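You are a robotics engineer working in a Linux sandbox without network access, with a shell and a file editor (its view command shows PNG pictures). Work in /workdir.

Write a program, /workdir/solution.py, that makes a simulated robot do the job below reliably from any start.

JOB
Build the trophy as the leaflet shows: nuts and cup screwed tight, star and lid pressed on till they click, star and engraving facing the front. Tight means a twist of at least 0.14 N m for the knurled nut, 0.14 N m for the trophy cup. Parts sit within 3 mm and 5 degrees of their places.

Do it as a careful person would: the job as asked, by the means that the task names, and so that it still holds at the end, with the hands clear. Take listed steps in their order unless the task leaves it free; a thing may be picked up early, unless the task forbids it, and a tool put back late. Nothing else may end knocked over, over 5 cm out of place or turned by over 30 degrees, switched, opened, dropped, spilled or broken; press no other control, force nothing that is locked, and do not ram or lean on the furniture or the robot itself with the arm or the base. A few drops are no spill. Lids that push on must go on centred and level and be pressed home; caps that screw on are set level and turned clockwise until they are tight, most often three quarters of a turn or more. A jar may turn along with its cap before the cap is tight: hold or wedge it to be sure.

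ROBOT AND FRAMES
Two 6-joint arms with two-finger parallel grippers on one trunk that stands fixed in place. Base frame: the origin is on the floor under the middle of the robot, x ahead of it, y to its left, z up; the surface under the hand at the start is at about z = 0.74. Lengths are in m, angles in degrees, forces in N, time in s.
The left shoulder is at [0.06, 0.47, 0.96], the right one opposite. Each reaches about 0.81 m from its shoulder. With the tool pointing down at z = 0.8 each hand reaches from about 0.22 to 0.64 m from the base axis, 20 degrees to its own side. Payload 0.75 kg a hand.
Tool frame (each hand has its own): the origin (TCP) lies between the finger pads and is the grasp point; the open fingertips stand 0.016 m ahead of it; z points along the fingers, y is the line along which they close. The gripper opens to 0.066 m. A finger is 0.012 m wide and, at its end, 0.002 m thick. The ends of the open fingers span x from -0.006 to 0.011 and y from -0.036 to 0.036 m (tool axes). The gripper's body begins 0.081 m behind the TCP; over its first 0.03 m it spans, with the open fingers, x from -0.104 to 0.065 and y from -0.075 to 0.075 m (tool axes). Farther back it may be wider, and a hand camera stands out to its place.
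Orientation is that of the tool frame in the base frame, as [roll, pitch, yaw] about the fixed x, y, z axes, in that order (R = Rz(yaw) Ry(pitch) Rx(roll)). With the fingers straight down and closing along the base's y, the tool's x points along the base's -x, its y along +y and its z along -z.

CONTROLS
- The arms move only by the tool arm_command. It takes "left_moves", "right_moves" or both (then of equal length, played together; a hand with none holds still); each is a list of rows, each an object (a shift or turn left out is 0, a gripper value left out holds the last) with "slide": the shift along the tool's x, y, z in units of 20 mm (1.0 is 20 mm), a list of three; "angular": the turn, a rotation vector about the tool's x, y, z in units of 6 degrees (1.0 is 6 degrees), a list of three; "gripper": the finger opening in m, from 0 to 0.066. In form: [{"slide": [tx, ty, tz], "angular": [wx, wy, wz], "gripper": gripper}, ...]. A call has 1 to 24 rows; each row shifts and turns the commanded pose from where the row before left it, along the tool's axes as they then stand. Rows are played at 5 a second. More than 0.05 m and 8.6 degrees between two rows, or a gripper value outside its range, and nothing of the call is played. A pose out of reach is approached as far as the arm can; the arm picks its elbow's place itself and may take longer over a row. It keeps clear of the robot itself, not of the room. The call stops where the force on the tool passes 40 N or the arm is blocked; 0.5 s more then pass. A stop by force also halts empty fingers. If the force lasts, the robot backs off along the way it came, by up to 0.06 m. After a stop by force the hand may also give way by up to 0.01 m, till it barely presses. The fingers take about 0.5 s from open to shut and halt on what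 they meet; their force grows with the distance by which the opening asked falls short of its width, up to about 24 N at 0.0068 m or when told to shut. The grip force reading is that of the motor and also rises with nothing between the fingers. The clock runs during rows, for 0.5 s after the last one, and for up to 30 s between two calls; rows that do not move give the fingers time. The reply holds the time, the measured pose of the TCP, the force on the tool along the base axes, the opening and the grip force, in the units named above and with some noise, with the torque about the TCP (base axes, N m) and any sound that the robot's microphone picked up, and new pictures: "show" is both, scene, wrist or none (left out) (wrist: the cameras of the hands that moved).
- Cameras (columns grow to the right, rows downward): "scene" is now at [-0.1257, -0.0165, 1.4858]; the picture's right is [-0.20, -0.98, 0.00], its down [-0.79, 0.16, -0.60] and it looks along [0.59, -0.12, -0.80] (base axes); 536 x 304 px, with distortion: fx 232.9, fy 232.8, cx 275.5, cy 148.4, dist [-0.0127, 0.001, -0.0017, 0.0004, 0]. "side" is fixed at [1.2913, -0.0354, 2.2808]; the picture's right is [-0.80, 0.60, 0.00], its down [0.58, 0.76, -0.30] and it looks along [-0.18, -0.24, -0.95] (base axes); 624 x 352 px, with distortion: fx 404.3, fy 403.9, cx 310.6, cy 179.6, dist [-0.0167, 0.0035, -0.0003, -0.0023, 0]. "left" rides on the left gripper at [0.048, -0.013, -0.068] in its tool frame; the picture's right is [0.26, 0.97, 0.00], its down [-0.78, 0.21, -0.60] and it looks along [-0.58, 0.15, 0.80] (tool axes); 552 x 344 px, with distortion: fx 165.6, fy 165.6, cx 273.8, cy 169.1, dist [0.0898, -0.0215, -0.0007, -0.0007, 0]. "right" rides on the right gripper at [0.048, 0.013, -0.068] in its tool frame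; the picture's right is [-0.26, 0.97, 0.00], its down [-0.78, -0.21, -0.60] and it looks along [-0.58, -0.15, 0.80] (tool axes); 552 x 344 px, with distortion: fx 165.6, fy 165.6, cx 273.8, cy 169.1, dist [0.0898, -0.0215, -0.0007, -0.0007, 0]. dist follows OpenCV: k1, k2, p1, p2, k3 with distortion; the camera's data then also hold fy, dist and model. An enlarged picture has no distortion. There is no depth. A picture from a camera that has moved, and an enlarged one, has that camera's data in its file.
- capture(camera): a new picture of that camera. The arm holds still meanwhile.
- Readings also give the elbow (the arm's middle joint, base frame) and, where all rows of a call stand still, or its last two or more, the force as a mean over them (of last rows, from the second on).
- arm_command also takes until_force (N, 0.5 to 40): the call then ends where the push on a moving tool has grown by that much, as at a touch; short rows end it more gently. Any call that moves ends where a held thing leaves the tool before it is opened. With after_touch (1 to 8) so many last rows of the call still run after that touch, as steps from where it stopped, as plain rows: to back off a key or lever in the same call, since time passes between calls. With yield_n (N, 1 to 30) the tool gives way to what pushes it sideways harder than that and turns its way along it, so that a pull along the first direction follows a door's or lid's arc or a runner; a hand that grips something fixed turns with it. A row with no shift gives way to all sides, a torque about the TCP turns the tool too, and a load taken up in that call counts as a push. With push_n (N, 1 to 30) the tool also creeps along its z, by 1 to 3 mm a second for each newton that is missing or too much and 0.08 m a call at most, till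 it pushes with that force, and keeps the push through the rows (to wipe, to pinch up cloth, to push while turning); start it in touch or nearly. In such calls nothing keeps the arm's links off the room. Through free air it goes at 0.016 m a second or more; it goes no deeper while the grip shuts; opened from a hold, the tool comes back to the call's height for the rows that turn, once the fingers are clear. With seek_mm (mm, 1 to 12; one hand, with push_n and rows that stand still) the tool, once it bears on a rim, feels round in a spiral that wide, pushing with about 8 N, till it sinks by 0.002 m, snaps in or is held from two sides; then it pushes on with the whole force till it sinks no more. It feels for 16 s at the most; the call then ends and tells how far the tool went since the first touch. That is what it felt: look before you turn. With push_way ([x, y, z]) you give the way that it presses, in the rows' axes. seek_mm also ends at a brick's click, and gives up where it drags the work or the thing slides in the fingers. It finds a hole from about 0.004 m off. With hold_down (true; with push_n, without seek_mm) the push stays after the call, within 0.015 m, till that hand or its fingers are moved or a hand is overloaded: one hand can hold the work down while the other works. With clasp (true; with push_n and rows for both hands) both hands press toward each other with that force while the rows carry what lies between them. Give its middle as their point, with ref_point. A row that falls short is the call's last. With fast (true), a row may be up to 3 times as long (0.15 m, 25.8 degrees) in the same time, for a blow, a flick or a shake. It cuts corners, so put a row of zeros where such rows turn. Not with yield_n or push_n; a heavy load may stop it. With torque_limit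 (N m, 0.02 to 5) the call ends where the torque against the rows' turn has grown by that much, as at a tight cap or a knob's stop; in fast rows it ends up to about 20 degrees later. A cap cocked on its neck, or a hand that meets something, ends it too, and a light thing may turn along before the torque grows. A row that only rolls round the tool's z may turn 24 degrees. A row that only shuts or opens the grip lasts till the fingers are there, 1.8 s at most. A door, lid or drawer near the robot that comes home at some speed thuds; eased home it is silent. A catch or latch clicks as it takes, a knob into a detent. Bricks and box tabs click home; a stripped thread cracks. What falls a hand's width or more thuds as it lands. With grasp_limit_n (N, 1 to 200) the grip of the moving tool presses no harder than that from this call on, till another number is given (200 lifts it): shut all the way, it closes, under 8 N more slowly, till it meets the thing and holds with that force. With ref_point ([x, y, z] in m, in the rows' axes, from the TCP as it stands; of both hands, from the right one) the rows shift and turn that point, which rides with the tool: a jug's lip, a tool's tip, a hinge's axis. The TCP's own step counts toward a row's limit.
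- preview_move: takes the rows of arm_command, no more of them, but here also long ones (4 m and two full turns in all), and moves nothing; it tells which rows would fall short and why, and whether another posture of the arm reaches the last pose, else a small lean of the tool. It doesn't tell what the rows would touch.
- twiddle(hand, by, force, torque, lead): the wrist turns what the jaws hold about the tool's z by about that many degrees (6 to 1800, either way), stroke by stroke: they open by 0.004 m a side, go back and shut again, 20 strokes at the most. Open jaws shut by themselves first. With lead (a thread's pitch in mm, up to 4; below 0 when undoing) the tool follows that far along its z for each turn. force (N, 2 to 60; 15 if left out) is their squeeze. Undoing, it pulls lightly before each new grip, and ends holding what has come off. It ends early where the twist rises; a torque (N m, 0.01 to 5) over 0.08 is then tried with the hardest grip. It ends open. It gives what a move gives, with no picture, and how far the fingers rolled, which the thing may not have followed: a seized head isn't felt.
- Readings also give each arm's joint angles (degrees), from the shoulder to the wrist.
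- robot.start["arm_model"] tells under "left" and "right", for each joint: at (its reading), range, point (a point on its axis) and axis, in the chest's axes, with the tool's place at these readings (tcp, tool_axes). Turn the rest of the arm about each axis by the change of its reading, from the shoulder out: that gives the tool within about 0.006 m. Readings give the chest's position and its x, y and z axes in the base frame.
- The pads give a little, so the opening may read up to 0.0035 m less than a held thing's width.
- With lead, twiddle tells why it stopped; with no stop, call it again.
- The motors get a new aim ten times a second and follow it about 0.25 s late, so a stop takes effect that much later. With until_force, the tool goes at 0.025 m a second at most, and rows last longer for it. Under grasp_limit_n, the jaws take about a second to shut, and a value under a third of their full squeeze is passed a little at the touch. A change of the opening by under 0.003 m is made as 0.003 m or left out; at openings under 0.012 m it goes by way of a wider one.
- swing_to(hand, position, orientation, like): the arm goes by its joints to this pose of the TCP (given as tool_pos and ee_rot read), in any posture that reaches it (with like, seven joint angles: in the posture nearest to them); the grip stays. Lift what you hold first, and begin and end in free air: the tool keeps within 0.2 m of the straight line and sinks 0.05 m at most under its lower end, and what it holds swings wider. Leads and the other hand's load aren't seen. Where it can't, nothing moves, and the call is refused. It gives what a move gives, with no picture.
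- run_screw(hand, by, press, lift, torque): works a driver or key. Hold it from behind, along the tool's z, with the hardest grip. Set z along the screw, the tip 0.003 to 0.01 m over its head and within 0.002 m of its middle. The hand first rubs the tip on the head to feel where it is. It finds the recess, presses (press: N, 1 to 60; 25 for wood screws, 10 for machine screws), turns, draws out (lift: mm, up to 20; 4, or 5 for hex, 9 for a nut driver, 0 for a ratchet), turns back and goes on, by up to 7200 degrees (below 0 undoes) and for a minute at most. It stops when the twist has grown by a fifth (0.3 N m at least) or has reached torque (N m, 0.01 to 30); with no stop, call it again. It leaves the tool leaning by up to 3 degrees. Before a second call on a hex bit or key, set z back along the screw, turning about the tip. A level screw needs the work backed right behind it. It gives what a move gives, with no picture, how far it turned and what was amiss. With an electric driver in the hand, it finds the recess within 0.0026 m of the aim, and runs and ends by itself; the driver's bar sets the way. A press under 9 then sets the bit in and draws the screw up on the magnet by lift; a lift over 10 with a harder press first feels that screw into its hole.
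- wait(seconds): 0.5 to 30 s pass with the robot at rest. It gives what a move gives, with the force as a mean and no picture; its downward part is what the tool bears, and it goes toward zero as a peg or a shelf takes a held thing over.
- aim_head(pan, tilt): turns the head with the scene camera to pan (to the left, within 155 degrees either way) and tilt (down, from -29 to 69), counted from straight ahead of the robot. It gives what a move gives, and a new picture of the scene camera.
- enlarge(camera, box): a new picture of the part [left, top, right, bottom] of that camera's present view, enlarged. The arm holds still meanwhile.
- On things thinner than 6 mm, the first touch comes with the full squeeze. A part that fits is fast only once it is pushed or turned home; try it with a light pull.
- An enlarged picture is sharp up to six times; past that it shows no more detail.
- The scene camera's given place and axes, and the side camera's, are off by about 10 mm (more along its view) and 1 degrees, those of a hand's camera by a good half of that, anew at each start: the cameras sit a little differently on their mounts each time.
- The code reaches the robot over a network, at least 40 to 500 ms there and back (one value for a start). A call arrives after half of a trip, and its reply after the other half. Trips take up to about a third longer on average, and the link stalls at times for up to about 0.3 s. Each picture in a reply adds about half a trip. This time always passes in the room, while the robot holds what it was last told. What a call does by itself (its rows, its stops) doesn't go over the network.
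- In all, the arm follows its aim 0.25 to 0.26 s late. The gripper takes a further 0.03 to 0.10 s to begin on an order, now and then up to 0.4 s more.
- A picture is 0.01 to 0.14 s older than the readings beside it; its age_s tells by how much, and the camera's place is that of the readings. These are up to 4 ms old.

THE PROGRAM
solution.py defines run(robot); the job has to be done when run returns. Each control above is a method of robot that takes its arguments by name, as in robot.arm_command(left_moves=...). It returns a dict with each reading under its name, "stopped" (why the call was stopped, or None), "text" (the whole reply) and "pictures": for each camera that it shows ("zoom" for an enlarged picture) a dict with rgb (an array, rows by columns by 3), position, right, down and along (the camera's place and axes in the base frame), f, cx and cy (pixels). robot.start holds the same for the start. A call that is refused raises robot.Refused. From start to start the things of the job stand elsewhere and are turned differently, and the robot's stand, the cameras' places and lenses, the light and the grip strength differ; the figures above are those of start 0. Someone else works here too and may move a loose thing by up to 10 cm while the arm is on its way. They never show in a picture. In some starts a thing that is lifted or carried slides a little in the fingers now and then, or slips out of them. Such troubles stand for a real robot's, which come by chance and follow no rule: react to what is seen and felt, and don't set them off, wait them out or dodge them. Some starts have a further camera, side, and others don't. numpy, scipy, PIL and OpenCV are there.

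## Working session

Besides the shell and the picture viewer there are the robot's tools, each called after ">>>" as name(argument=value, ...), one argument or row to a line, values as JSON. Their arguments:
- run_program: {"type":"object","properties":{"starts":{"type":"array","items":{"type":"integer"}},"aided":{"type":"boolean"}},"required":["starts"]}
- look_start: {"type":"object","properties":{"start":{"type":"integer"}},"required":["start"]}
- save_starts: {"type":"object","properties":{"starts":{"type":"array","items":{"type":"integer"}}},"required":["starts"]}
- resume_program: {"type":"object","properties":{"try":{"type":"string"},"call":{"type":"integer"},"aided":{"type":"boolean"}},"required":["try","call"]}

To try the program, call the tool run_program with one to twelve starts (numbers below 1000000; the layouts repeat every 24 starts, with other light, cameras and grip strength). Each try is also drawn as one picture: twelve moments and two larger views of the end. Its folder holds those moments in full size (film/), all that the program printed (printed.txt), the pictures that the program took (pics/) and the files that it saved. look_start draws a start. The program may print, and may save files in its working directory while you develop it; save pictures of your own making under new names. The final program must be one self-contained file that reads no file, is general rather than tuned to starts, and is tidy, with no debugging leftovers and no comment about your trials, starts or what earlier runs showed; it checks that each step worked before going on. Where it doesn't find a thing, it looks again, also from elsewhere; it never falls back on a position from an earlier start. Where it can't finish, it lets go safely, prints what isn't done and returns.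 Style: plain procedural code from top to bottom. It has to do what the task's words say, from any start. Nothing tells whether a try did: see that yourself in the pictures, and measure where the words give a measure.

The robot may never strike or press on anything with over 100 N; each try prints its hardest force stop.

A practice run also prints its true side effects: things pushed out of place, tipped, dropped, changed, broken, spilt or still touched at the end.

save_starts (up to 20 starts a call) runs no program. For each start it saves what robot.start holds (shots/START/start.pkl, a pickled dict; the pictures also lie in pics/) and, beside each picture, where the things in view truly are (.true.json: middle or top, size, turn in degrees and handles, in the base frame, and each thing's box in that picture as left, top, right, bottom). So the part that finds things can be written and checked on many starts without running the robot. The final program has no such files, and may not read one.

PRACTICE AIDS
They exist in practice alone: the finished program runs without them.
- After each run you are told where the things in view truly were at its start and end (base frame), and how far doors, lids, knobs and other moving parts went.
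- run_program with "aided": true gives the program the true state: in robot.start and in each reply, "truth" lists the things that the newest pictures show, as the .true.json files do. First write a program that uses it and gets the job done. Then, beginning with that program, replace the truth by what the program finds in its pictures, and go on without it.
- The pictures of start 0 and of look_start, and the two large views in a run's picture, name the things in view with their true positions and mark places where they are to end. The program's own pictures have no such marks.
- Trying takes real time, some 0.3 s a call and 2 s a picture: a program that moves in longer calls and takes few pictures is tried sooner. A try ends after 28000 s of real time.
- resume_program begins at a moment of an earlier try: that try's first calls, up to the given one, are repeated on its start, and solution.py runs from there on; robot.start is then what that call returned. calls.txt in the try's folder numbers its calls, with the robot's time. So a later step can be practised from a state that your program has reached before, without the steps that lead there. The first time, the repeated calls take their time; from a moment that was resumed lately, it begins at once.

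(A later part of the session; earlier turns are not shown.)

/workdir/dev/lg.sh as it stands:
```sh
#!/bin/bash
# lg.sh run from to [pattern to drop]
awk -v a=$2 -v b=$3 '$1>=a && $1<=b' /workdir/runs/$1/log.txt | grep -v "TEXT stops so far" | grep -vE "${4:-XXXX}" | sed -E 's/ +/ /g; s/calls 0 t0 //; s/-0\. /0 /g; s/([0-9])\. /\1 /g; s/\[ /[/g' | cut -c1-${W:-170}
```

```bash
cd /workdir && cat src/j_hands.py
```

```text
# ---------------------------------------------------------------- handling

def travel(job, arm, end, opening=None):
    """Takes the arm to these joint angles by a clear way, setting the opening as it goes."""
    corners = route(job, arm, end, max(arm['width'], opening or 0))
    if corners is None:
        return False
    arm['trim'] = arm['trim'] / 2
    return follow(job, arm, eased(arm['q'], joint_steps(arm, corners, 0.036)) + [end], opening)


def park(job, arm):
    if not arm['parked']:
        rest = pose([0.28, 0.52 * SIDE[arm['hand']], 1.05], np.diag([-1, 1, -1]))
        arm['parked'] = travel(job, arm, solve_joints(arm, rest))
    return arm['parked']


def go_to(job, arm, tool, opening=None):
    """Parks the other arm and takes this one to the pose."""
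    q = joints_for(arm, tool)
    return (joint_room(q) > -3 * DEG and all(park(job, other) for other in job['arms'] if other is not arm)
            and travel(job, arm, q, opening))


def check_place(job, arm, part):
    """Measures the loose part from close by, or else looks round for it; tells whether it was where it should be."""
    if locate(job, look(job, arm, [corners_of(part, 0.045)]), part):
        return True
    part['state'] = 'lost'
    take_in(job, hand_view(job, arm, corners_of(part, 0.1)), [part])
    if part['state'] == 'lost':
        job['blanks'].append((SOLIDS[part['name']], part['T']))
    return False


def approach(job, arm, part, grip, opening):
    """Comes to the part and measures it; tells whether the hand stands ready to go in."""
    for _ in range(3):
        if not (go_to(job, arm, backed(part['T'] @ grip), opening) and check_place(job, arm, part)
                and has_room(job, arm, part['T'] @ grip, opening, part)):
            return False
        if np.linalg.norm(difference(backed(part['T'] @ grip), tool_now(arm)) * np.r_[1, 1, 1, 0.1, 0.1, 0.1]) < 0.008:
            break
    return True


def go_in(job, arm, tool):
    """Takes the open fingers from the backed pose round the part."""
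    glide(job, arm, backed(tool, 12 * MM))
    settle(job, arm, backed(tool, 12 * MM), PAD, tolerance(1.2, 1.5, 1.5), 3)
    glide(job, arm, tool, 4 * MM, False)
    settle(job, arm, tool, PAD, tolerance(1.3, 1.3, 2), 3, False)


def take_hold(job, move):
    """Goes in from the backed pose and shuts the fingers on the part; backs out again if they miss it."""
    arm, part, tool = move['arm'], move['part'], move['part']['T'] @ move['grip']
    go_in(job, arm, tool)
    off = inverse(tool_now(arm) @ pose(PAD)) @ tool @ pose(PAD)
    part['width'] = set_grip(job, arm, 0)
    least, most = (8 * MM, 30 * MM) if move['rough'] else (max(move['width'] - 6 * MM, MM), move['width'] + 2 * MM)
    if not least < part['width'] < most:
        set_grip(job, arm, move['opening'])
        glide(job, arm, backed(tool))
        return False
    squared = pose(PAD + off[:3, 3] * [1, 0, 1], turn(rotvec(off[:3, :3]) * [0, 1, 0])) @ pose(-PAD)
    part['in hand'], part['state'], arm['held'] = squared @ inverse(move['grip']), 'held', part
    return True


def pick(job, move):
    """Takes the part and lifts it; tells whether it is in the hand, where it then counts as turned the way it goes."""
    arm, part = move['arm'], move['part']
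    if not approach(job, arm, part, move['grip'], move['opening']):
        return False
    if not take_hold(job, move):
        part['state'] = 'lost'
        return False
    part['in hand'] = part['in hand'] @ inverse(move['turn'])
    part['T'], move['grip'] = part['T'] @ inverse(move['turn']), move['turn'] @ move['grip']
    move['origin'] = part['T']
    glide(job, arm, shifted(tool_now(arm), LIFT * UP))
    return still_held(job, arm)


def still_held(job, arm):
    part = arm['held']
    if part and arm['width'] < min(part['width'] / 2, 5 * MM):
        arm['held'], part['state'], part['T'] = None, 'lost', tool_now(arm) @ part['in hand']
    return arm['held'] is not None


def let_go(job, arm, T, state):
    """Opens the fingers and draws the hand back from the part, which now rests at pose T."""
    part, tool = arm['held'], tool_now(arm)
    part['T'], part['state'], arm['held'] = T, state, None
    follow(job, arm, [arm['q']], free=False)
    set_grip(job, arm, wider(part['width'] + 2 * MM))
    glide(job, arm, backed(tool))


def carry(job, arm, T):
    """Carries the held part to pose T; tells whether it got there and is still in the hand."""
    arrived = go_to(job, arm, T @ inverse(arm['held']['in hand']))
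    return still_held(job, arm) and arrived


def height_over(arm, seat):
    """How far the held part is above its seat, which is a pose of the tool."""
    return -miss_at(arm, seat, arm['held']['spot'])[2]


def bear_down(job, arm, seat, force, offset=np.zeros(3)):
    """Pushes the held part straight down, at the height where it is, and steers it over the seat."""
    tool = shifted(seat, offset + height_over(arm, seat) * UP)
    steer(job, arm, tool, arm['held']['spot'], tolerance(0.7, 1.5, 1.3), False, np.r_[-force * UP, 0, 0, 0])
    return height_over(arm, seat)


def lower(job, arm, seat):
    """Lowers the held part to its seat, centres it just above and lets it bear lightly; gives the height left."""
    spot = arm['held']['spot']
    if height_over(arm, seat) > 8 * MM:
        glide(job, arm, shifted(seat, 4 * MM * UP), 5 * MM, False)
    settle(job, arm, shifted(seat, 2.5 * MM * UP), spot, tolerance(0.9, 2, 1.3), 4, False)
    steer(job, arm, seat, spot, tolerance(0.6, 1, 1.3), False)
    return bear_down(job, arm, seat, 2) if height_over(arm, seat) > 0.7 * MM else height_over(arm, seat)


def seat_for(arm, T):
    """The pose of the tool that puts the held part at pose T; the part's lowest point is the spot to steer."""
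    part = arm['held']
    corners = apply(T, SOLIDS[part['name']]['corners'])
    lowest = corners[corners[:, 2] < corners[:, 2].min() + 0.5 * MM].mean(0)
    part['spot'] = apply(part['in hand'] @ inverse(T), lowest)
    return T @ inverse(part['in hand'])


def set_down(job, arm, T):
    """Sets the held part down at pose T and looks how it has come to rest; tells whether it was set down."""
    part = arm['held']
    if not has_room(job, arm, T @ inverse(part['in hand']), arm['width']) or not carry(job, arm, shifted(T, LIFT * UP)):
        return False
    part['T'] = tool_now(arm) @ part['in hand']
    measure_held(job, arm, look(job, arm, [np.vstack([corners_of(part, 0.01), corners_of(dict(part, T=T), 0.03)])]))
    swivel = difference(tool_now(arm) @ part['in hand'], T) * [0, 0, 0, 0, 0, part['name'] not in SUPPORTS]
    T = nudged(T, swivel, apply(T, SOLIDS[part['name']]['middle']))
    lower(job, arm, seat_for(arm, T))
    let_go(job, arm, T, 'loose')
    check_place(job, arm, part)
    return True


def haul(job, arm, tool):
    """Drags the gripped thing over the mat in short pulls, each as hard as the last one turned out to need."""
    start = tool_now(arm)
    way = (tool - start)[:3, 3]
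    force, pulls = 10 * unit(way), int(np.linalg.norm(way) / 0.02) + 1
    for share in np.arange(1, pulls + 5).clip(0, pulls) / pulls:
        glide(job, arm, between(start, tool, share), 4 * MM, False, force=force)
        miss = miss_at(arm, between(start, tool, share), PAD)[:3] * [1, 1, 0]
        force = force + (0.4 * miss / MM).clip(-3, 3)
        if share == 1 and miss @ unit(way) < 2 * MM or np.linalg.norm(force) > 22:
            break


def aim_at(job, arm, goal):
    """Looks at the held part over its place; gives the pose of the tool in which the part would sit there."""
    part, support = arm['held'], goal['support']
    part['T'] = tool_now(arm) @ part['in hand']
    close = np.vstack([corners_of(part, 6 * MM), goal_pose(goal)[:3, 3] + (goal['entry'] - 0.015) * UP])
    views = look(job, arm, [np.vstack([close, corners_of(job['base'], 0.03)]), close])
    if not measure_held(job, arm, views[1:]):
        return None
    if support is not job['base']:
        solid, others = SOLIDS[support['name']], bodies_of(job, support) + held_body(arm)
        reach, tries = (0.7 * MM, 0) if views[0]['sure'] and support['name'] == 'deck' else (2 * MM, 600)
        fit = fit_solid(views, solid, support['T'], spread([reach, reach, 0.5 * reach], 0.3 * DEG), others, tries)
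        if fit['share'] < 0.5:
            return None
        support['T'] = fit['T']
    return seat_for(arm, goal_pose(goal))


def enter(job, arm, seat, entry):
    """Lowers the part from just over the mouth, a little aside each time that it lands on the rim, till it is in."""
    spot = arm['held']['spot']
    for k in range(6):
        aside = 0.9 * MM * k ** 0.5 * np.array([np.cos(2.4 * k), np.sin(2.4 * k), 0])
        if k:
            steer(job, arm, shifted(seat, aside + (entry + 3 * MM) * UP), spot, tolerance(0.6, 1.5, 1.3), False)
        settle(job, arm, shifted(seat, aside + (entry + 3 * MM) * UP), spot, tolerance(0.8, 1.5, 1.2), 4)
        for depth, force in ((1 * MM, 0), (4 * MM, 0), (4.5 * MM, 1.5), (4.5 * MM, 3)):
            steer(job, arm, shifted(seat, aside + (entry - depth) * UP), spot, tolerance(0.6, 1.2, 1.3), False,
                  np.r_[-force * UP, 0, 0, 0])
            if height_over(arm, seat) < entry - 2.6 * MM:
                return True
            if force and height_over(arm, seat) > entry - 0.7 * MM:
                break
    return False


def press(job, arm, seat):
    """Pushes harder and harder till the part clicks home."""
    for force in (8, 16, 21, 26, 30, 34):
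        height = bear_down(job, arm, seat, force)
        aside = np.linalg.norm(miss_at(arm, seat, arm['held']['spot'])[:2])
        if job['latched'] or arm['stop'] or abs(arm['wrench'][2]) > 33 or aside > 4 * MM or height < -5 * MM:
            break
    if job['latched'] and not arm['stop'] and height > 0:
        bear_down(job, arm, seat, min(force + 3, 31))


def with_room(job, arm, seat, planned, most):
    """The seat, leaned toward the planned pose by so much at the most, as the hand needs room; None without room."""
    lean = difference(planned, seat) * [0, 0, 0, 1, 1, 0]
    lean *= min(1, most / max(np.linalg.norm(lean), 1e-6))
    tools = [nudged(seat, share * lean, apply(seat, arm['held']['spot'])) for share in (0, 0.5, 1)]
    return next((tool for tool in tools if has_room(job, arm, tool, arm['width'])), None)


def thread_on(job, move):
    """Brings the held part over its place and lowers it till it has entered; gives the tool's pose at the seat."""
    arm, goal = move['arm'], move['goal']
    over, most = (goal['entry'] + 12 * MM) * UP, (1 if goal['finish'] == 'screw' else 3) * DEG
    if not carry(job, arm, shifted(goal_pose(goal), over)):
        return None
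    for attempt in range(8):
        seat = aim_at(job, arm, goal)
        if not still_held(job, arm):
            return None
        if seat is None:
            follow_trophy(job, 1.2 * MM)
            seat = seat_for(arm, goal_pose(goal))
        else:
            seat = with_room(job, arm, seat, goal_pose(goal) @ move['grip'], most)
            if seat is None:
                return None
            close = np.linalg.norm(miss_at(arm, seat, arm['held']['spot']) * np.r_[1, 1, 0, 0.08, 0.08, 0.08]) < 6 * MM
            if close and enter(job, arm, seat, goal['entry']):
                return seat
        if not still_held(job, arm):
            return None
        glide(job, arm, shifted(seat, over + attempt % 3 * 2 * MM * UP), 5 * MM)
    return None


def arc(arm, tool, axis, angle, pace):
    """Joint angles that take the tool clockwise round the upright axis through the point, gently at both ends."""
    speeds = np.r_[0.6, np.ones(int(angle / pace)), 0.6]
    angles = angle * np.r_[0, np.cumsum(speeds)] / speeds.sum()
    return [joints_for(arm, nudged(tool, np.r_[0, 0, 0, -turned * UP], axis)) for turned in angles]


def pushes(arm, path, point, force):
    """The joints' torques with which the point pushes down along the path."""
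    return np.array([joint_slopes(arm, q, point).T @ np.r_[-force * UP, 0, 0, 0] for q in path])


def twist(job, arm, axis, angle, force, pace=7 * DEG, **options):
    """Turns the gripped part clockwise while pushing it down; tells whether the turn went to its end."""
    path = arc(arm, tool_now(arm), axis, angle, pace)[1:]
    return follow(job, arm, path, None, False, pushes(arm, path, axis, force), **options)


def swing_back(job, stroke, T, rows, angle):
    """After these rows, which end so far round the part at pose T, opens the fingers and swings briskly back."""
    arm = stroke['arm']
    path = arc(arm, T @ stroke['grip'], T[:3, 3], angle, 21 * DEG)[::-1]
    aims, wanted, ways = aims_along(arm, path[0], eased(path[0], path[1:])[:-1])
    rows = rows + [{'gripper': min(stroke['width'] + 10 * MM, OPEN)}] + rows_to(arm, aims, 3)
    if play(job, arm, rows, fast=True):
        learn_lags(arm, wanted, ways)
    else:
        set_grip(job, arm, wider(stroke['width']))
        glide(job, arm, T @ stroke['grip'])


def quick_stroke(job, stroke, T):
    """From open fingers round the part at pose T: grips it lightly, turns it clockwise, opens and swings back."""
    arm, axis = stroke['arm'], T[:3, 3]
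    path = arc(arm, T @ stroke['grip'], axis, stroke['angle'], stroke['pace'])[1:]
    aims = aims_along(arm, arm['q'], path, pushes(arm, path, axis, stroke['push']))[0]
    swing_back(job, stroke, T, [{'gripper': stroke['light']}] + rows_to(arm, aims, 3), stroke['angle'])


def firm_stroke(job, stroke, T):
    """A slow stroke that ends where the twist reaches its limit; tells whether it did.

    The stop lets the hand spring back, so a last short twist follows it."""
    arm, tool, axis = stroke['arm'], T @ stroke['grip'], T[:3, 3]
    settle(job, arm, tool, PAD, tolerance(1.1, 1.5, 2), 2)
    set_grip(job, arm, stroke['firm'])
    twist(job, arm, axis, stroke['angle'], 2, torque_limit=stroke['limit'])
    resisted = 'torque' in arm['stop']
    if resisted:
        twist(job, arm, axis, stroke['after'], 2, 3 * DEG)
    swing_back(job, stroke, T, [], max(difference(tool, tool_now(arm))[5], 0))
    return resisted
```

```bash
cd /workdir && cat src/k_job.py
```

```text
# ---------------------------------------------------------------- the job
# The leaflet's steps: part, what it goes on, its places there (mm), how far above them it enters (mm), its finish.

STEPS = [('star', 'base', [(14, 0, 30)], 8, 'press'),
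         ('foot', 'base', [(14, -56, 30), (14, 56, 30)], 107.5, 'rest'),
         ('tall column', 'base', [(14, -56, 42), (14, 56, 42)], 95.5, 'rest'),
         ('plate', 'base', [(-40.5, 0, 30)], 8, 'rest'),
         ('deck', 'base', [(14, 0, 112)], 25.5, 'rest'),
         ('nut', 'base', [(14, -56, 126), (14, 56, 126)], 11.5, 'screw'),
         ('riser', 'deck', [(0, 0, 14)], 64, 'rest'),
         ('short column', 'deck', [(0, 0, 28)], 50, 'rest'),
         ('collar', 'deck', [(0, 0, 60)], 18, 'rest'),
         ('cup', 'deck', [(0, 0, 68)], 10.8, 'screw'),
         ('lid', 'cup', [(0, 0, 60.3)], 7.2, 'press')]


def new_job(robot):
    names = ['base'] + [name for name, _, places, _, _ in STEPS for _ in places]
    parts = [{'name': name, 'state': 'lost', 'T': None} for name in names]
    goals = [{'name': name, 'support': parts[names.index(support)], 'offset': pose(np.array(place) * MM),
              'entry': entry * MM, 'finish': finish, 'move': None, 'done': False}
             for name, support, places, entry, finish in STEPS for place in places]
    return {'robot': robot, 'arms': [new_arm(robot.start, hand) for hand in SIDE], 'parts': parts, 'base': parts[0],
            'goals': goals, 'fixtures': [], 'blanks': [], 'latched': False}


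def parts_that_are(job, state, name=None):
    return [part for part in job['parts'] if part['state'] == state and name in (None, part['name'])]


def survey(job):
    """Looks over the table with the head camera and notes where the loose parts are."""
    for arm in job['arms']:
        park(job, arm)
    view = survey_view(job)
    if view is None:
        return
    if job['base']['state'] == 'lost':
        leaflet = find_leaflet(view)
        job['fixtures'] = [(leaflet, np.eye(4))] if leaflet else []
    if job['base']['state'] == 'placed':
        follow_trophy(job, 1.2 * MM)
    take_in(job, view, parts_that_are(job, 'loose') + parts_that_are(job, 'lost'))


def leaning(position, heading, lean):
    return pose(position, spin(2, heading * DEG) @ spin(1, -lean * DEG) @ np.diag([-1, 1, -1]))


def search(job, name):
    """Looks for a lost part with the head and then with the hands' cameras, over the mat and round the trophy."""
    survey(job)
    job['blanks'] = []
    for arm, (x, y, heading) in product(job['arms'], ((-0.30, 0.10, -10), (-0.16, 0.16, -60), (-0.22, 0.30, 10))):
        lookout = leaning([x, SIDE[arm['hand']] * y, 0.2], SIDE[arm['hand']] * heading, 10)
        if not parts_that_are(job, 'loose', name) and go_to(job, arm, lookout, OPEN):
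            ahead = apply(tool_now(arm), list(product((-0.3, 0.05), (-0.15, 0.15), [0.2])))
            take_in(job, hand_view(job, arm, ahead), parts_that_are(job, 'lost', name))


def calibrate(job, arm):
    """Measures the hand camera's mount and the errors of the arm's readings; gives the views of the base."""
    base, side, views = job['base'], SIDE[arm['hand']], []
    for x, y, z, heading, lean in ((-0.14, 0.15, 0.21, -35, 15), (-0.09, 0.17, 0.17, -70, 30),
                                   (-0.17, 0.10, 0.16, -10, 25)):
        if go_to(job, arm, leaning(base['T'][:3, 3] + [x, side * y, z], side * heading, lean)):
            if 'measured' not in arm and measure_mount(job, arm):
                arm['measured'] = True
            set_grip(job, arm, OPEN)
            if not views:
                look(job, arm, [corners_of(base, 0.15)],
                     [(SOLIDS[part['name']], part['T']) for part in parts_that_are(job, 'loose')])
            views += [view for view in look(job, arm, [corners_of(base, 0.06)], []) if view['sure']]
    return views if 'measured' in arm else []


def prepare(job):
    """Finds the parts, calibrates both arms and measures the base; tells whether all that worked."""
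    base = job['base']
    survey(job)
    if base['state'] == 'lost':
        return False
    base['T'] = upright(shifted(base['T'], -base['T'][2, 3] * UP))
    from_head, views = base_from_head(job), [calibrate(job, arm) for arm in job['arms']]
    if not all(views):
        return False
    fit = fit_solid(sum(views, []), SOLIDS['base'], base['T'], on_the_level(2 * MM, DEG), bodies_of(job, base), 500)
    if fit['share'] < 0.5:
        return False
    job['home'], base['T'], base['state'] = upright(fit['T']), upright(fit['T']), 'placed'
    if from_head is not None:
        for key in ('T', 'correction'):
            job['head'][key] = base['T'] @ inverse(upright(from_head)) @ job['head'][key]
    job['fixtures'] += [(SUPPORTS[part['name']], nearest_rest(part['name'], part['T']))
                        for part in parts_that_are(job, 'loose') if part['name'] in SUPPORTS]
    return True


def screw(job, goal):
    """Turns the part down its thread till two strokes running meet the limit of the twist; tells whether they did."""
    part = goal['move']['part']
    stroke = plan_stroke(job, part)
    if stroke is None or not go_to(job, stroke['arm'], backed(axis_of(part) @ stroke['grip']), wider(stroke['width'])):
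        return False
    arm, start, resisted = stroke['arm'], part['T'], 0
    heights = [height_on_place(job, hand_view(job, arm, corners_of(part, 0.02)), goal, part)]
    if heights[-1] is None:
        return False
    go_in(job, arm, axis_of(part) @ stroke['grip'])
    while heights[-1] is not None and resisted < 2 and len(heights) < 36:
        stalled = len(heights) > 2 and heights[-3] - heights[-1] < 0.15 * MM
        if heights[-1] > stroke['near'] and not stalled and not resisted:
            for _ in range(int(np.clip((heights[-1] - stroke['near']) / PITCH * 2 * np.pi / stroke['angle'], 1, 4))):
                quick_stroke(job, stroke, axis_of(part))
        else:
            resisted = resisted + 1 if firm_stroke(job, stroke, axis_of(part)) else 0
        if follow_trophy(job, 1.2 * MM):
            stroke['pace'] = max(0.7 * stroke['pace'], 4 * DEG)
        heights.append(height_on_place(job, snapshot(job, arm, corners_of(part, 0.02)), goal, part))
        if not resisted and np.linalg.norm((part['T'] - start)[:2, 3]) > 8 * MM:
            break
    glide(job, arm, backed(tool_now(arm)), opening=wider(stroke['width']))
    return resisted == 2 and heights[-1] is not None and heights[-1] < 2.2 * MM


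def send_home(job, goal, seat):
    """Takes the held part, which has entered, the rest of its way or into its thread, lets it go and looks at it."""
    arm, felt = goal['move']['arm'], False
    if goal['finish'] == 'screw':
        for force in (3, 4):
            bear_down(job, arm, seat, force)
        twist(job, arm, goal_pose(goal)[:3, 3], 50 * DEG, 3)
    elif goal['finish'] == 'press' and goal['aligned']:
        measured = aim_at(job, arm, goal)
        seat = seat if measured is None else measured
        press(job, arm, seat)
    else:
        felt = lower(job, arm, seat) < 2 * MM
    let_go(job, arm, shifted(goal_pose(goal), max(height_over(arm, seat), 0) * UP), 'placed')
    judge(job, goal, felt)


def judge(job, goal, felt):
    """Decides from what was felt, heard and seen whether the part is home, has to be worked on, or is gone."""
    part, latched = goal['move']['part'], goal['finish'] == 'press' and job['latched']
    height = height_on_place(job, hand_view(job, goal['move']['arm'], corners_of(part, 0.02)), goal, part)
    if height is None and not felt and not latched:
        part['state'], goal['move'] = 'lost', None
    elif goal['finish'] == 'rest':
        goal['done'] = height is None or height < (4.5 if felt else 3) * MM
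    elif goal['finish'] == 'press':
        goal['done'] = latched
    if goal['done']:
        part['T'] = seated(goal, part)


def check_heading(job, goal):
    """A part that has clicked home can't be turned, so it has to be seen to face the front before it is pressed."""
    park(job, goal['move']['arm'])
    askew = heading_on_place(job, goal, goal['move']['part'])
    goal['play'] += 0.7 * DEG
    goal['aligned'] = abs(askew) < goal['play'] if askew is not None else goal['play'] > 2 * DEG


def finish(job, goal):
    """Works on a part that is on its place but not yet home."""
    move = goal['move']
    arm, part = move['arm'], move['part']
    follow_trophy(job, 1.2 * MM)
    if goal['finish'] == 'screw' and screw(job, goal):
        goal['done'], part['T'] = True, seated(goal, part)
    elif go_to(job, arm, backed(part['T'] @ move['grip']), move['opening']):
        judge(job, goal, False)
    if goal['move'] and not goal['done'] and goal['finish'] != 'screw':
        if part['name'] == 'star':
            check_heading(job, goal)
        if go_to(job, arm, backed(part['T'] @ move['grip']), move['opening']) and take_hold(job, move):
            send_home(job, goal, seat_for(arm, seated(goal, part) if goal['finish'] == 'rest' else goal_pose(goal)))


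def put_back(job, move):
    """Sets the held part down where it was taken from, or else on a free spot."""
    arm, part, origin = move['arm'], move['part'], move['origin']
    spots = sorted(relay_poses(dict(part, T=origin), skins(job)), key=lambda spot: spot[1])
    places = [origin] + [T @ alike for T, _ in spots for alike in symmetries(part['name'])[::3]]
    for T in places + [shifted(origin, height * MM * UP) for height in (4, 8, 16)]:
        if not arm['held'] or set_down(job, arm, T):
            break


def install(job, move):
    """Takes the held part to its place; tells whether it is there."""
    arm, part, goal = move['arm'], move['part'], move['goal']
    job['latched'], goal['aligned'], goal['play'] = False, part['name'] in ROUND, DEG
    follow_trophy(job, 1.2 * MM)
    seat = thread_on(job, move)
    if seat is not None:
        goal['move'] = move
        send_home(job, goal, seat)
    elif not arm['held'] and np.linalg.norm((part['T'] - goal_pose(goal))[:2, 3]) < 0.02:
        goal['move'], part['T'], part['state'] = move, goal_pose(goal), 'placed'
        set_grip(job, arm, move['opening'])
        judge(job, goal, False)
    return goal['move'] is not None


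def carry_out(job, move):
    """Picks a part and takes it to its place or to a free spot; tells whether it did, and else surveys the table."""
    arm, tool = move['arm'], move['part']['T'] @ move['grip']
    if pick(job, move):
        tool = move['rest'] @ move['grip']
        if install(job, move) if move['goal'] else set_down(job, arm, move['rest']):
            return True
    if arm['held']:
        put_back(job, move)
    arm['failures'].append(tool)
    survey(job)
    return False


def set_aside(job, part):
    for _ in range(3):
        move = plan_aside(job, part) if part['state'] == 'loose' else None
        if move is None or carry_out(job, move):
            break


def drag_base(job, T):
    """Drags the bare base over the mat by its peg till it stands at pose T."""
    base = job['base']
    for _ in range(3):
        move = plan_drag(job, T) if np.linalg.norm((T - base['T'])[:2, 3]) > 4 * MM else None
        if move is None or not go_to(job, move['arm'], backed(base['T'] @ move['grip']), move['opening']):
            break
        arm = move['arm']
        look(job, arm, [corners_of(base, 0.03)])
        if take_hold(job, move):
            start = tool_now(arm)
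            haul(job, arm, shifted(start, (T - base['T'])[:3, 3] * [1, 1, 0]))
            let_go(job, arm, shifted(base['T'], (tool_now(arm) - start)[:3, 3] * [1, 1, 0]), 'placed')
        park(job, arm)
        follow_trophy(job, 0)


def clear_way(job, part):
    """Makes sure that the part can be taken at its turn; tells whether anything had to be moved for that."""
    plan = plan_clearing(job, part) if part['state'] == 'loose' else None
    if plan is None:
        return False
    others, shift = plan
    for other in others:
        set_aside(job, other)
    if np.any(shift):
        drag_base(job, shifted(job['home'], np.r_[shift, 0]))
        set_aside(job, part)
        drag_base(job, job['home'])
    elif hardship(foreseen(job, part['name']), part) > HARD:
        set_aside(job, part)
    return True


def get_unstuck(job, part, attempt):
    """With no way to bring the part home: looks at it again, and then makes room round it or round the trophy."""
    if attempt == 1:
        part['state'] = 'lost'
        search(job, part['name'])
    elif not clear_way(job, part):
        near = neighbours(job, job['base'] if np.isfinite(hardship(job, part)) else part)
        for other in [other for other in near if other is not part][:2]:
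            set_aside(job, other)


def build(job, name):
    """Brings the parts of this name home; tells whether they all are."""
    goals, dead_ends = [goal for goal in job['goals'] if goal['name'] == name], 0
    for _ in range(10 + 5 * len(goals)):
        waiting = [goal for goal in goals if not goal['done']]
        begun, parts = [goal for goal in waiting if goal['move']], parts_that_are(job, 'loose', name)
        if not waiting or dead_ends > 4 or any(arm['held'] for arm in job['arms']):
            break
        move = plan_move(job, parts, waiting) if parts and not begun else None
        if move:
            carry_out(job, move)
        elif begun:
            finish(job, begun[0])
        elif not parts:
            search(job, name)
        else:
            dead_ends += 1
            get_unstuck(job, parts[0], dead_ends)
    return all(goal['done'] for goal in goals)


def run(robot):
    job = new_job(robot)
    for arm in job['arms']:
        reset_aim(job, arm)
    if any(prepare(job) for _ in range(3)):
        for _ in range(3):
            failures = [len(arm['failures']) for arm in job['arms']]
            for part in job['parts']:
                clear_way(job, part)
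            if [len(arm['failures']) for arm in job['arms']] == failures:
                break
        for name, *_ in STEPS:
            if not build(job, name):
                break
    for arm in job['arms']:
        park(job, arm)
    missing = [goal['name'] for goal in job['goals'] if not goal['done']]
    print('Not done: ' + ', '.join(missing) if missing else 'The trophy is built.')
```

```bash
cd /workdir && W=170 dev/lg.sh 039_start27 566 596 "measure_held" | head -70; ls runs/039_start27 | head -60 | tr '\n' ' '
```

```text
 566 1312 2825 steer calls 1 t5 at [-0.2 0.3 -1.3 0.3 0.3 0.4] w [-14.5 -13.9 0.2 -0.11 0 0.04]
 566 1312 2825 settle calls 2 t12 True left [-0.2 0.3 -1.3 0.3 0.3 0.4]
 567 1314 2829 steer calls 1 t4 at [-0.2 0.2 0.4 -0.1 0.1 0 ] w [-3.1 -5.3 1.7 -0.04 0.2 0.12]
 567 1314 2829 lower calls 4 t23 at [-0.2 0.2 0.4 -0.1 0.1 0 ]
 569 1316 2837 set_grip calls 1 t4 50.8 -> 50.8
 570 1319 2841 glide calls 1 t3 left [0.6 0.1 -1 -0.1 0.1 -0.2]
 571 1319 2842 reg sh0.90 n119 su1 corr [0.3 -0.1 -0.2 0 0.1 0 ] sd [0.07 0.11 0.11] tries 100 t0.0
 571 1319 2842 fit <genexpr> collar sh0.96 n130 su0 moved [0.6 -0.4 -0.7 0.2 0 0 ] at [-129.2 2.5 171.8] tilt 0.2 t0.0
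 571 1319 2842 height_on_place collar -0.31 at [0.6 -0.4 -0.3 0 0 0 ] TRUE []
 571 1319 2842 judge calls 1 t1 collar felt True done True
 571 1319 2842 carry_out calls 24 t94 -> True
 571 1319 2842 build calls 61 t185 -> True
 571 1319 2842 ==== STEP cup
 571 1319 2843 plan_move calls 0 t1 == cup right 4.2 h53 az3 ln55 q[39,55,66,-71,31,91] -> az72 ln55 q[42,49,41,40,43,-50] 
 572 1326 2852 travel calls 1 t9 right True left [-0.3 1 -0.5 0 0 0.2] drift [-1.2 0.7 0 ]
 573 1326 2853 reg sh0.88 n160 su4 corr [-0.2 1 0.1 -0.1 -0.1 0 ] sd [0.12 0.16 0.13] tries 100 t0.0
 573 1326 2853 fit locate cup sh0.96 n154 su0 moved [-0.6 -0.1 -0.1 0.2 -0.4 0.4] at [-9.5 -199.9 0 ] tilt 0.3 t0.0
 573 1326 2853 fit locate cup sh0.95 n156 su0 moved [-0.1 0 0 0 0 0.1] at [-9.7 -199.9 0 ] tilt 0.0 t0.0
 573 1326 2853 has_room -> True
 573 1326 2853 approach calls 2 t10 -> True
 574 1329 2856 glide calls 1 t3 left [0 0.3 -0.3 0.1 -0.2 0.1]
 574 1329 2856 settle True left [0 0.3 -0.3 0.1 -0.2 0.1]
 575 1332 2859 glide calls 1 t2 left [-0.7 -0.2 0.7 0 -0.2 0 ]
 575 1332 2859 settle True left [-0.6 -0.2 0.7 0 -0.2 0 ]
 576 1333 2864 set_grip calls 1 t5 0.0 -> 52.8
 576 1333 2864 take_hold calls 3 t10 -> True
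 577 1336 2869 glide calls 1 t6 left [-0.4 -1.7 -3.3 -0.2 0.2 -0.2]
 577 1336 2869 pick calls 6 t26 -> True
 578 1336 2871 fit base_from_head base sh0.85 n372 su0 moved [0.2 -0.2 0 0 0 -0.1] at [-143.8 2.4 -0.3] tilt 0.0 t0.0
 578 1336 2871 base_from_head calls 1 t1 base [-143.8 2.4] yaw 1.7 (known [-144 2.6] 1.8) TRUE []
 580 1344 2882 travel calls 2 t11 right True left [-3.2 1.7 3 0.5 -0.3 0.6] drift [-0.7 0.9 0.5]
 582 1344 2886 reg sh0.98 n64 su2 corr [0.2 -0.4 0.1 0.1 0.1 -0.1] sd [0.48 0.4 0.42] tries 100 t0.1
 582 1344 2886 fit aim_at deck sh0.00 n0 su0 moved [0 0 0 0 0 0.] at [-130.1 2.8 112.1] tilt 0.2 t0.0
 583 1344 2889 fit base_from_head base sh0.84 n372 su0 moved [0.2 -0.2 0 0 0 -0.1] at [-143.8 2.4 -0.3] tilt 0.0 t0.0
 583 1344 2889 base_from_head calls 1 t2 base [-143.8 2.4] yaw 1.7 (known [-144 2.6] 1.8) TRUE []
 584 1348 2891 glide calls 1 t3 left [0.5 1.3 -1.2 0.2 0 0.3]
 586 1348 2895 reg sh0.98 n72 su0 corr [0.1 -0.4 -0.2 0 0 0 ] sd [0.57 0.41 0.49] tries 100 t0.1
 586 1348 2895 fit aim_at deck sh0.00 n0 su0 moved [0 0 0 0 0 0.] at [-130.1 2.8 112.1] tilt 0.2 t0.0
 587 1348 2897 fit base_from_head base sh0.85 n372 su0 moved [0.2 -0.2 0 0 0 -0.1] at [-143.8 2.4 -0.3] tilt 0.0 t0.0
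 587 1348 2897 base_from_head calls 1 t2 base [-143.8 2.4] yaw 1.7 (known [-144 2.6] 1.8) TRUE []
 588 1352 2900 glide calls 1 t3 left [-0.3 -0.3 -4.2 -0.2 0.3 0.4]
 590 1352 2904 reg sh0.98 n76 su0 corr [0.1 -0.1 -0.2 0 0 0.1] sd [0.63 0.42 0.52] tries 100 t0.1
 590 1352 2904 fit aim_at deck sh0.00 n0 su0 moved [0 0 0 0 0 0.] at [-130.1 2.8 112.1] tilt 0.2 t0.0
 591 1352 2906 fit base_from_head base sh0.84 n372 su0 moved [0.2 -0.2 0 0 0 -0.1] at [-143.8 2.4 -0.3] tilt 0.0 t0.0
 591 1352 2906 base_from_head calls 1 t2 base [-143.8 2.4] yaw 1.7 (known [-144 2.6] 1.8) TRUE []
 592 1356 2910 glide calls 1 t3 left [1.1 -1.7 2.7 -0.1 -0.3 -0.2]
 594 1356 2913 reg sh0.99 n63 su0 corr [0.2 -0.1 -0.1 0 0 0 ] sd [0.7 0.48 0.59] tries 100 t0.1
 594 1356 2913 fit aim_at deck sh0.00 n0 su0 moved [0 0 0 0 0 0.] at [-130.1 2.8 112.1] tilt 0.2 t0.0
 595 1356 2916 fit base_from_head base sh0.84 n372 su0 moved [0.2 -0.2 0 0 0 -0.1] at [-143.8 2.4 -0.3] tilt 0.0 t0.0
 595 1356 2916 base_from_head calls 1 t3 base [-143.8 2.4] yaw 1.7 (known [-144 2.6] 1.8) TRUE []
 596 1360 2920 glide calls 1 t4 left [0.5 0.3 -4.4 -0.4 0.3 -0.2]
calls.pkl calls.txt film film.png log.txt look_0019.pkl look_0020.pkl look_0023.pkl look_0026.pkl look_0034.pkl look_0035.pkl look_0038.pkl look_0041.pkl look_0046.pkl look_0053.pkl look_0059.pkl look_0062.pkl look_0072.pkl look_0101.pkl look_0104.pkl look_0120.pkl look_0123.pkl look_0134.pkl look_0140.pkl look_0143.pkl look_0152.pkl look_0165.pkl look_0168.pkl look_0177.pkl look_0187.pkl look_0191.pkl look_0200.pkl look_0214.pkl look_0218.pkl look_0227.pkl look_0238.pkl look_0240.pkl look_0248.pkl look_0258.pkl look_0260.pkl look_0270.pkl look_0282.pkl look_0285.pkl look_0293.pkl look_0304.pkl look_0307.pkl look_0361.pkl look_0369.pkl look_0381.pkl look_0384.pkl look_0467.pkl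 look_0475.pkl look_0486.pkl look_0489.pkl look_0499.pkl look_0510.pkl look_0513.pkl look_0514.pkl look_0525.pkl look_0526.pkl 
```

```bash
cd /workdir && cat src/i_look.py
```

```text
# ---------------------------------------------------------------- looking

def bodies_of(job, without=None):
    """All that stands on the table, as (solid, pose) pairs."""
    parts = [part for part in job['parts'] if part is not without and part['state'] in ('loose', 'placed')]
    return job['fixtures'] + [(SOLIDS[part['name']], part['T']) for part in parts]


def trophy_frame(job):
    """The trophy's straight-edged parts, which serve as landmarks."""
    return [(SOLIDS[part['name']], part['T']) for part in job['parts']
            if part['state'] == 'placed' and part['name'] in ('base', 'deck')]


def corners_of(part, margin=0.0):
    corners = apply(part['T'], SOLIDS[part['name']]['corners'])
    return np.vstack([corners + margin * way for way in np.vstack([np.eye(3)[:2], -np.eye(3)[:2]])])


def enlarged(job, camera, lens, points, widest):
    """An enlarged picture of the camera that shows the points, as far as they lie in the widest share of its view."""
    pixels = project(lens, points).clip(0, lens['size'])
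    share = np.clip(1.1 * (np.ptp(pixels, axis=0) / lens['size']).max(), 0.2, widest)
    half = share * lens['size'] / 2
    middle = ((pixels.min(0) + pixels.max(0)) / 2).clip(half, lens['size'] - half)
    box = [int(value) for value in np.r_[middle - half, middle + half]]
    return listen(job, job['robot'].enlarge(camera=camera, box=box))['pictures']['zoom']


def snapshot(job, arm, points, widest=0.9):
    """A view from the hand, placed by the arm's readings."""
    view = make_view(enlarged(job, arm['hand'], dict(arm['lens'], T=tool_now(arm) @ arm['mount']), points, widest))
    arm['q'] = solve_joints(arm, view['T'] @ inverse(arm['given_mount']))
    return dict(view, T=tool_now(arm) @ arm['mount'], screens=fingers_at(tool_now(arm), arm['width']))


def held_body(arm):
    return [(SOLIDS[arm['held']['name']], tool_now(arm) @ arm['held']['in hand'])] if arm['held'] else []


def look(job, arm, framings, steady=None):
    """Takes a view for each framing and finds where the hand truly is; gives the views, placed accordingly."""
    views = [snapshot(job, arm, points) for points in framings]
    tool, slopes, bodies = tool_now(arm), error_slopes(arm), bodies_of(job)
    steady = trophy_frame(job) if steady is None else steady
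    screened = [dict(view, screens=view['screens'] + held_body(arm)) for view in views]
    for drift in (1, 6):
        doubt = arm['doubt'] + drift ** 2 * np.diag(np.repeat([0, 0, 0, 0.12 * DEG, 0, 0.4 * MM], 3) ** 2)
        expected = slopes @ doubt @ slopes.T
        tries = int(np.clip(np.trace(expected[:3, :3]) / MM ** 2 * 20, 100, 3500))
        fit = register(screened, bodies, steady, expected, tool[:3, 3], tries)
        if fit['share'] > 0.42 and fit['count'] > 12 and fit['surprise'] < 40:
            arm['doubt'] = doubt
            learn_errors(arm, fit['correction'] @ tool, fit['covariance'])
            return [dict(corrected(view, fit['correction']), sure=True) for view in views]
    return [dict(view, sure=False) for view in views]


def hand_view(job, arm, points):
    return look(job, arm, [points])[0]


def slide_trophy(job, T):
    """Notes that the base, with all that is on it, has slid over the mat to pose T."""
    slide, pivot = difference(T, job['base']['T']) * [1, 1, 0, 0, 0, 1], job['base']['T'][:3, 3]
    for part in job['parts']:
        if part['state'] == 'placed':
            part['T'] = nudged(part['T'], slide, pivot)


def head_view(job, points):
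    """An enlarged view from the head, with the arms in it."""
    view = corrected(make_view(enlarged(job, 'scene', job['head'], points, 0.6)), job['head']['correction'])
    for arm in job['arms']:
        view['screens'] += fingers_at(tool_now(arm), arm['width']) + held_body(arm)
        view['screens'] += [(HAND_BODY[arm['hand']], tool_now(arm)), (FOREARM, forearms(arm, arm['q'][None])[0])]
    return view


def base_from_head(job):
    """The base's pose as the head sees it, near its last place or farther off; None if it isn't seen."""
    base = job['base']
    for reach, tries, share in ((2 * MM, 400, 0.6), (12 * MM, 2500, 0.66), (45 * MM, 8000, 0.7)):
        view, doubt = head_view(job, corners_of(base, 0.02 + 2.5 * reach)), on_the_level(reach, reach / 0.2)
        fit = fit_solid([view], SOLIDS['base'], base['T'], doubt, bodies_of(job, base), tries)
        if fit['count'] < 90 or fit['share'] > share:
            return fit['T'] if fit['count'] >= 90 else None
    return None


def follow_trophy(job, least):
    """Checks with the head whether the trophy has slid by more than so much, and if so notes where it is now."""
    T, corners = base_from_head(job), SOLIDS['base']['corners']
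    slid = T is not None and np.abs(apply(T, corners) - apply(job['base']['T'], corners)).max() > least
    if slid:
        slide_trophy(job, T)
    return slid


def measure_mount(job, arm):
    """Finds where the hand camera truly sits from its views of the fingertips at two openings."""
    views = []
    for opening in (OPEN, 0.028):
        set_grip(job, arm, opening)
        tips = np.array(list(product((-0.03, 0.03), (-opening / 2 - 0.025, opening / 2 + 0.025), (-0.005, 0.025))))
        view = snapshot(job, arm, apply(tool_now(arm), tips), 0.6)
        views.append(dict(view, T=arm['mount'], opening=arm['width']))

    def rows_of(view, T):
        rows = finger_rows(view['opening'], apply(inverse(T), view['T'][:3, 3]))
        return rows[inside(view, project(view, apply(T, rows[:, :3])))]

    doubt = spread([6 * MM, 4 * MM, 7 * MM], 0.45 * DEG)
    fit = search_pose(views, rows_of, np.eye(4), doubt, arm['mount'][:3, 3], 4000, 8)
    if fit['share'] > 0.7:
        arm['mount'] = inverse(fit['T']) @ arm['mount']
    return fit['share'] > 0.7


def nearest_rest(name, T):
    """The pose nearest to T in which the part lies flat on the table, the mat, its support or the base."""
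    solid = SOLIDS[name]
    ups = [(spin(1, tilt * DEG) @ spin(2, (roll + half) * DEG))[2] for half in (0, 180)
           for tilt, roll in USUAL_RESTS.get(name, [(0, 0)]) + RARE_RESTS.get(name, []) + [(180, 0)]]
    if name in ROUND:
        ups = [np.r_[np.hypot(*up[:2]) * unit(T[2, :2]), up[2]] for up in ups]
    up = max(ups, key=lambda up: up @ T[2, :3])
    T = nudged(T, np.r_[0, 0, 0, rotvec(least_turn(T[:3, :3] @ up, UP))], apply(T, solid['middle']))
    facet = 0.015 * np.ptp(solid['corners'][:, 1]) if abs(up[2]) < 0.9 else 0
    lowest = apply(T, solid['corners'])[:, 2].min() + facet
    levels = np.array([TABLE_Z, 0, BASE_TOP] + [DECK_REST] * (name == 'deck'))
    return shifted(T, (levels[np.abs(levels - lowest).argmin()] - lowest) * UP)


def locate(job, views, part, reach=3 * MM):
    """Measures a part near the place where it is thought to rest; tells whether it is there."""
    solid, T, others = SOLIDS[part['name']], part['T'], bodies_of(job, part)
    sway = (0.8 if abs(T[2, 2]) > 0.997 else 4) * DEG
    swivel = (10 if part['name'] == 'star' else 4) * DEG
    fit = fit_solid(views, solid, T, spread([reach, reach, 0.4 * reach], [sway, sway, swivel]), others, 900)
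    if fit['share'] < 0.5 or fit['count'] < 40:
        return False
    part['T'], flat = fit['T'], nearest_rest(part['name'], fit['T'])
    if np.all(np.abs(difference(flat, fit['T'])[2:]) < [3 * MM, 6 * DEG, 6 * DEG, np.pi]):
        tight = spread([2 * MM, 2 * MM, 0.3 * MM], [0.2 * DEG, 0.2 * DEG, 3 * DEG])
        second = fit_solid(views, solid, flat, tight, others, guess=fit['T'])
        part['T'] = second['T'] if second['share'] > 0.85 * fit['share'] else fit['T']
    return True


def slip_spread(arm, reach):
    """How the held part may have slid: the fingers keep it centred and square to their closing line, but the star's
    round foot may roll between them."""
    part, tool = arm['held'], tool_now(arm)
    T, lever = tool @ part['in hand'], np.eye(6)
    lever[:3, 3:] = np.cross(np.eye(3), apply(T, SOLIDS[part['name']]['middle']) - apply(tool, PAD)).T
    axes, roll = lever @ np.kron(np.eye(2), tool[:3, :3]), np.r_[0, 0, 0, T[:3, 2]] * 5 * DEG * (part['name'] == 'star')
    slips = spread(np.array([1, 0.4, 1]) * reach, np.array([0.6, 1.6, 0.6]) * reach / MM * DEG)
    return axes @ slips @ axes.T + np.outer(roll, roll)


def measure_held(job, arm, views):
    """Measures how the part sits between the fingers; tells whether it is seen there."""
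    part, tool, others = arm['held'], tool_now(arm), bodies_of(job)
    solid, T = SOLIDS[part['name']], tool @ part['in hand']
    fits = [fit_solid(views, solid, T, slip_spread(arm, reach * MM), others, tries)
            for reach, tries in ((1, 400), (4.5, 2000))]
    fit = fits[int(fits[1]['share'] > 1.12 * fits[0]['share'] and fits[1]['count'] > 0.7 * fits[0]['count'])]
    if fit['share'] < 0.5 or fit['count'] < 30:
        return False
    slid = np.linalg.norm(apply(fit['T'], solid['corners']) - apply(T, solid['corners']), axis=1).max()
    second = fit_solid(views, solid, T, slip_spread(arm, max(0.7 * MM, 0.4 * slid)), others, guess=fit['T'])
    part['in hand'] = inverse(tool) @ (second['T'] if second['share'] > 0.85 * fit['share'] else fit['T'])
    return True


def seated(goal, part):
    """The part's pose, lowered to its seat."""
    return shifted(part['T'], (goal_pose(goal) - part['T'])[2, 3] * UP)


def height_on_place(job, view, goal, part):
    """Measures the part on its place, in the hand's view or else with the head; gives its height over the seat."""
    solid, others = SOLIDS[part['name']], bodies_of(job, part)
    guesses = [part['T']] + [seated(goal, part)] * int((part['T'] - goal_pose(goal))[2, 3] > 3 * MM)
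    doubt = spread([1.5 * MM, 1.5 * MM, 2.5 * MM], np.array([0.7, 0.7, 5 if part['name'] == 'star' else 0.7]) * DEG)
    for from_hand in (True, False):
        views = [view if from_hand else head_view(job, corners_of(part, 0.02))]
        fit = max((fit_solid(views, solid, T, doubt, others, 500) for T in guesses), key=lambda fit: fit['share'])
        if fit['share'] > 0.55 and fit['count'] > 40:
            part['T'] = upright(fit['T'])
            return (part['T'] - goal_pose(goal))[2, 3]
    return None


def heading_on_place(job, goal, part):
    """Measures with the head by how much the part is turned from its place; None if it isn't seen."""
    view, doubt = head_view(job, corners_of(part, 0.02)), spread(0.8 * MM, np.array([1.2, 1.2, 8]) * DEG)
    fit = fit_solid([view], SOLIDS[part['name']], part['T'], doubt, bodies_of(job, part), 1000)
    if fit['share'] < 0.6 or fit['count'] < 120:
        return None
    part['T'] = pose(part['T'][:3, 3], upright(fit['T'])[:3, :3])
    return difference(part['T'], goal_pose(goal))[5]


def take_in(job, view, parts):
    """Looks for these parts in the view and notes where they are, unless that is where they were known to be."""
    known = [body for body in bodies_of(job) if all(body[1] is not part['T'] for part in parts)] + job['blanks']
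    for found in find_parts(view, [part['name'] for part in parts], known):
        middle = SOLIDS[found['name']]['middle']
        gaps = [np.inf if part['name'] != found['name'] else 0.05 if part['state'] == 'lost'
                else np.linalg.norm(apply(part['T'], middle) - apply(found['T'], middle)) for part in parts]
        part = parts[int(np.argmin(gaps))]
        part['T'], part['state'] = found['T'] if min(gaps) > 7 * MM else part['T'], 'loose'
        parts = [other for other in parts if other is not part]


def survey_picture(job, lens):
    tiles = [enlarged(job, 'scene', lens, np.array([[x, y - 0.25, 0], [x, y + 0.25, 0]]), lens['f'] / 1000)
             for x in (-0.285, -0.055) for y in (-0.33, 0, 0.33)]
    return make_view(stitched(tiles))


def survey_view(job):
    """The work area as the head sees it, in one enlarged view placed by the mat's grid; None without a mat."""
    if 'head' in job:
        return corrected(survey_picture(job, job['head']), job['head']['correction'])
    for tilt in (48, 40, 56):
        whole = make_view(job['robot'].aim_head(pan=0, tilt=tilt)['pictures']['scene'])
        mat = find_mat(whole)
        if mat is not None:
            whole = corrected(whole, inverse(mat))
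            view = corrected(survey_picture(job, whole), inverse(mat))
            fit = register([view], [], [], spread([6 * MM, 6 * MM, 12 * MM], DEG), np.array([-0.15, 0, 0]), 3000)
            if fit['share'] > 0.4:
                seen = corrected(view, fit['correction'])
                job['head'] = {'T': fit['correction'] @ whole['T'], 'correction': fit['correction'] @ inverse(mat),
                               'f': whole['f'], 'centre': whole['centre'], 'size': whole['size']}
                for arm in job['arms']:
                    arm['stand'] = shifted(inverse(mat), (seen['T'] - view['T'])[:3, 3] * [1, 1, 0])
                return seen
    return None
```

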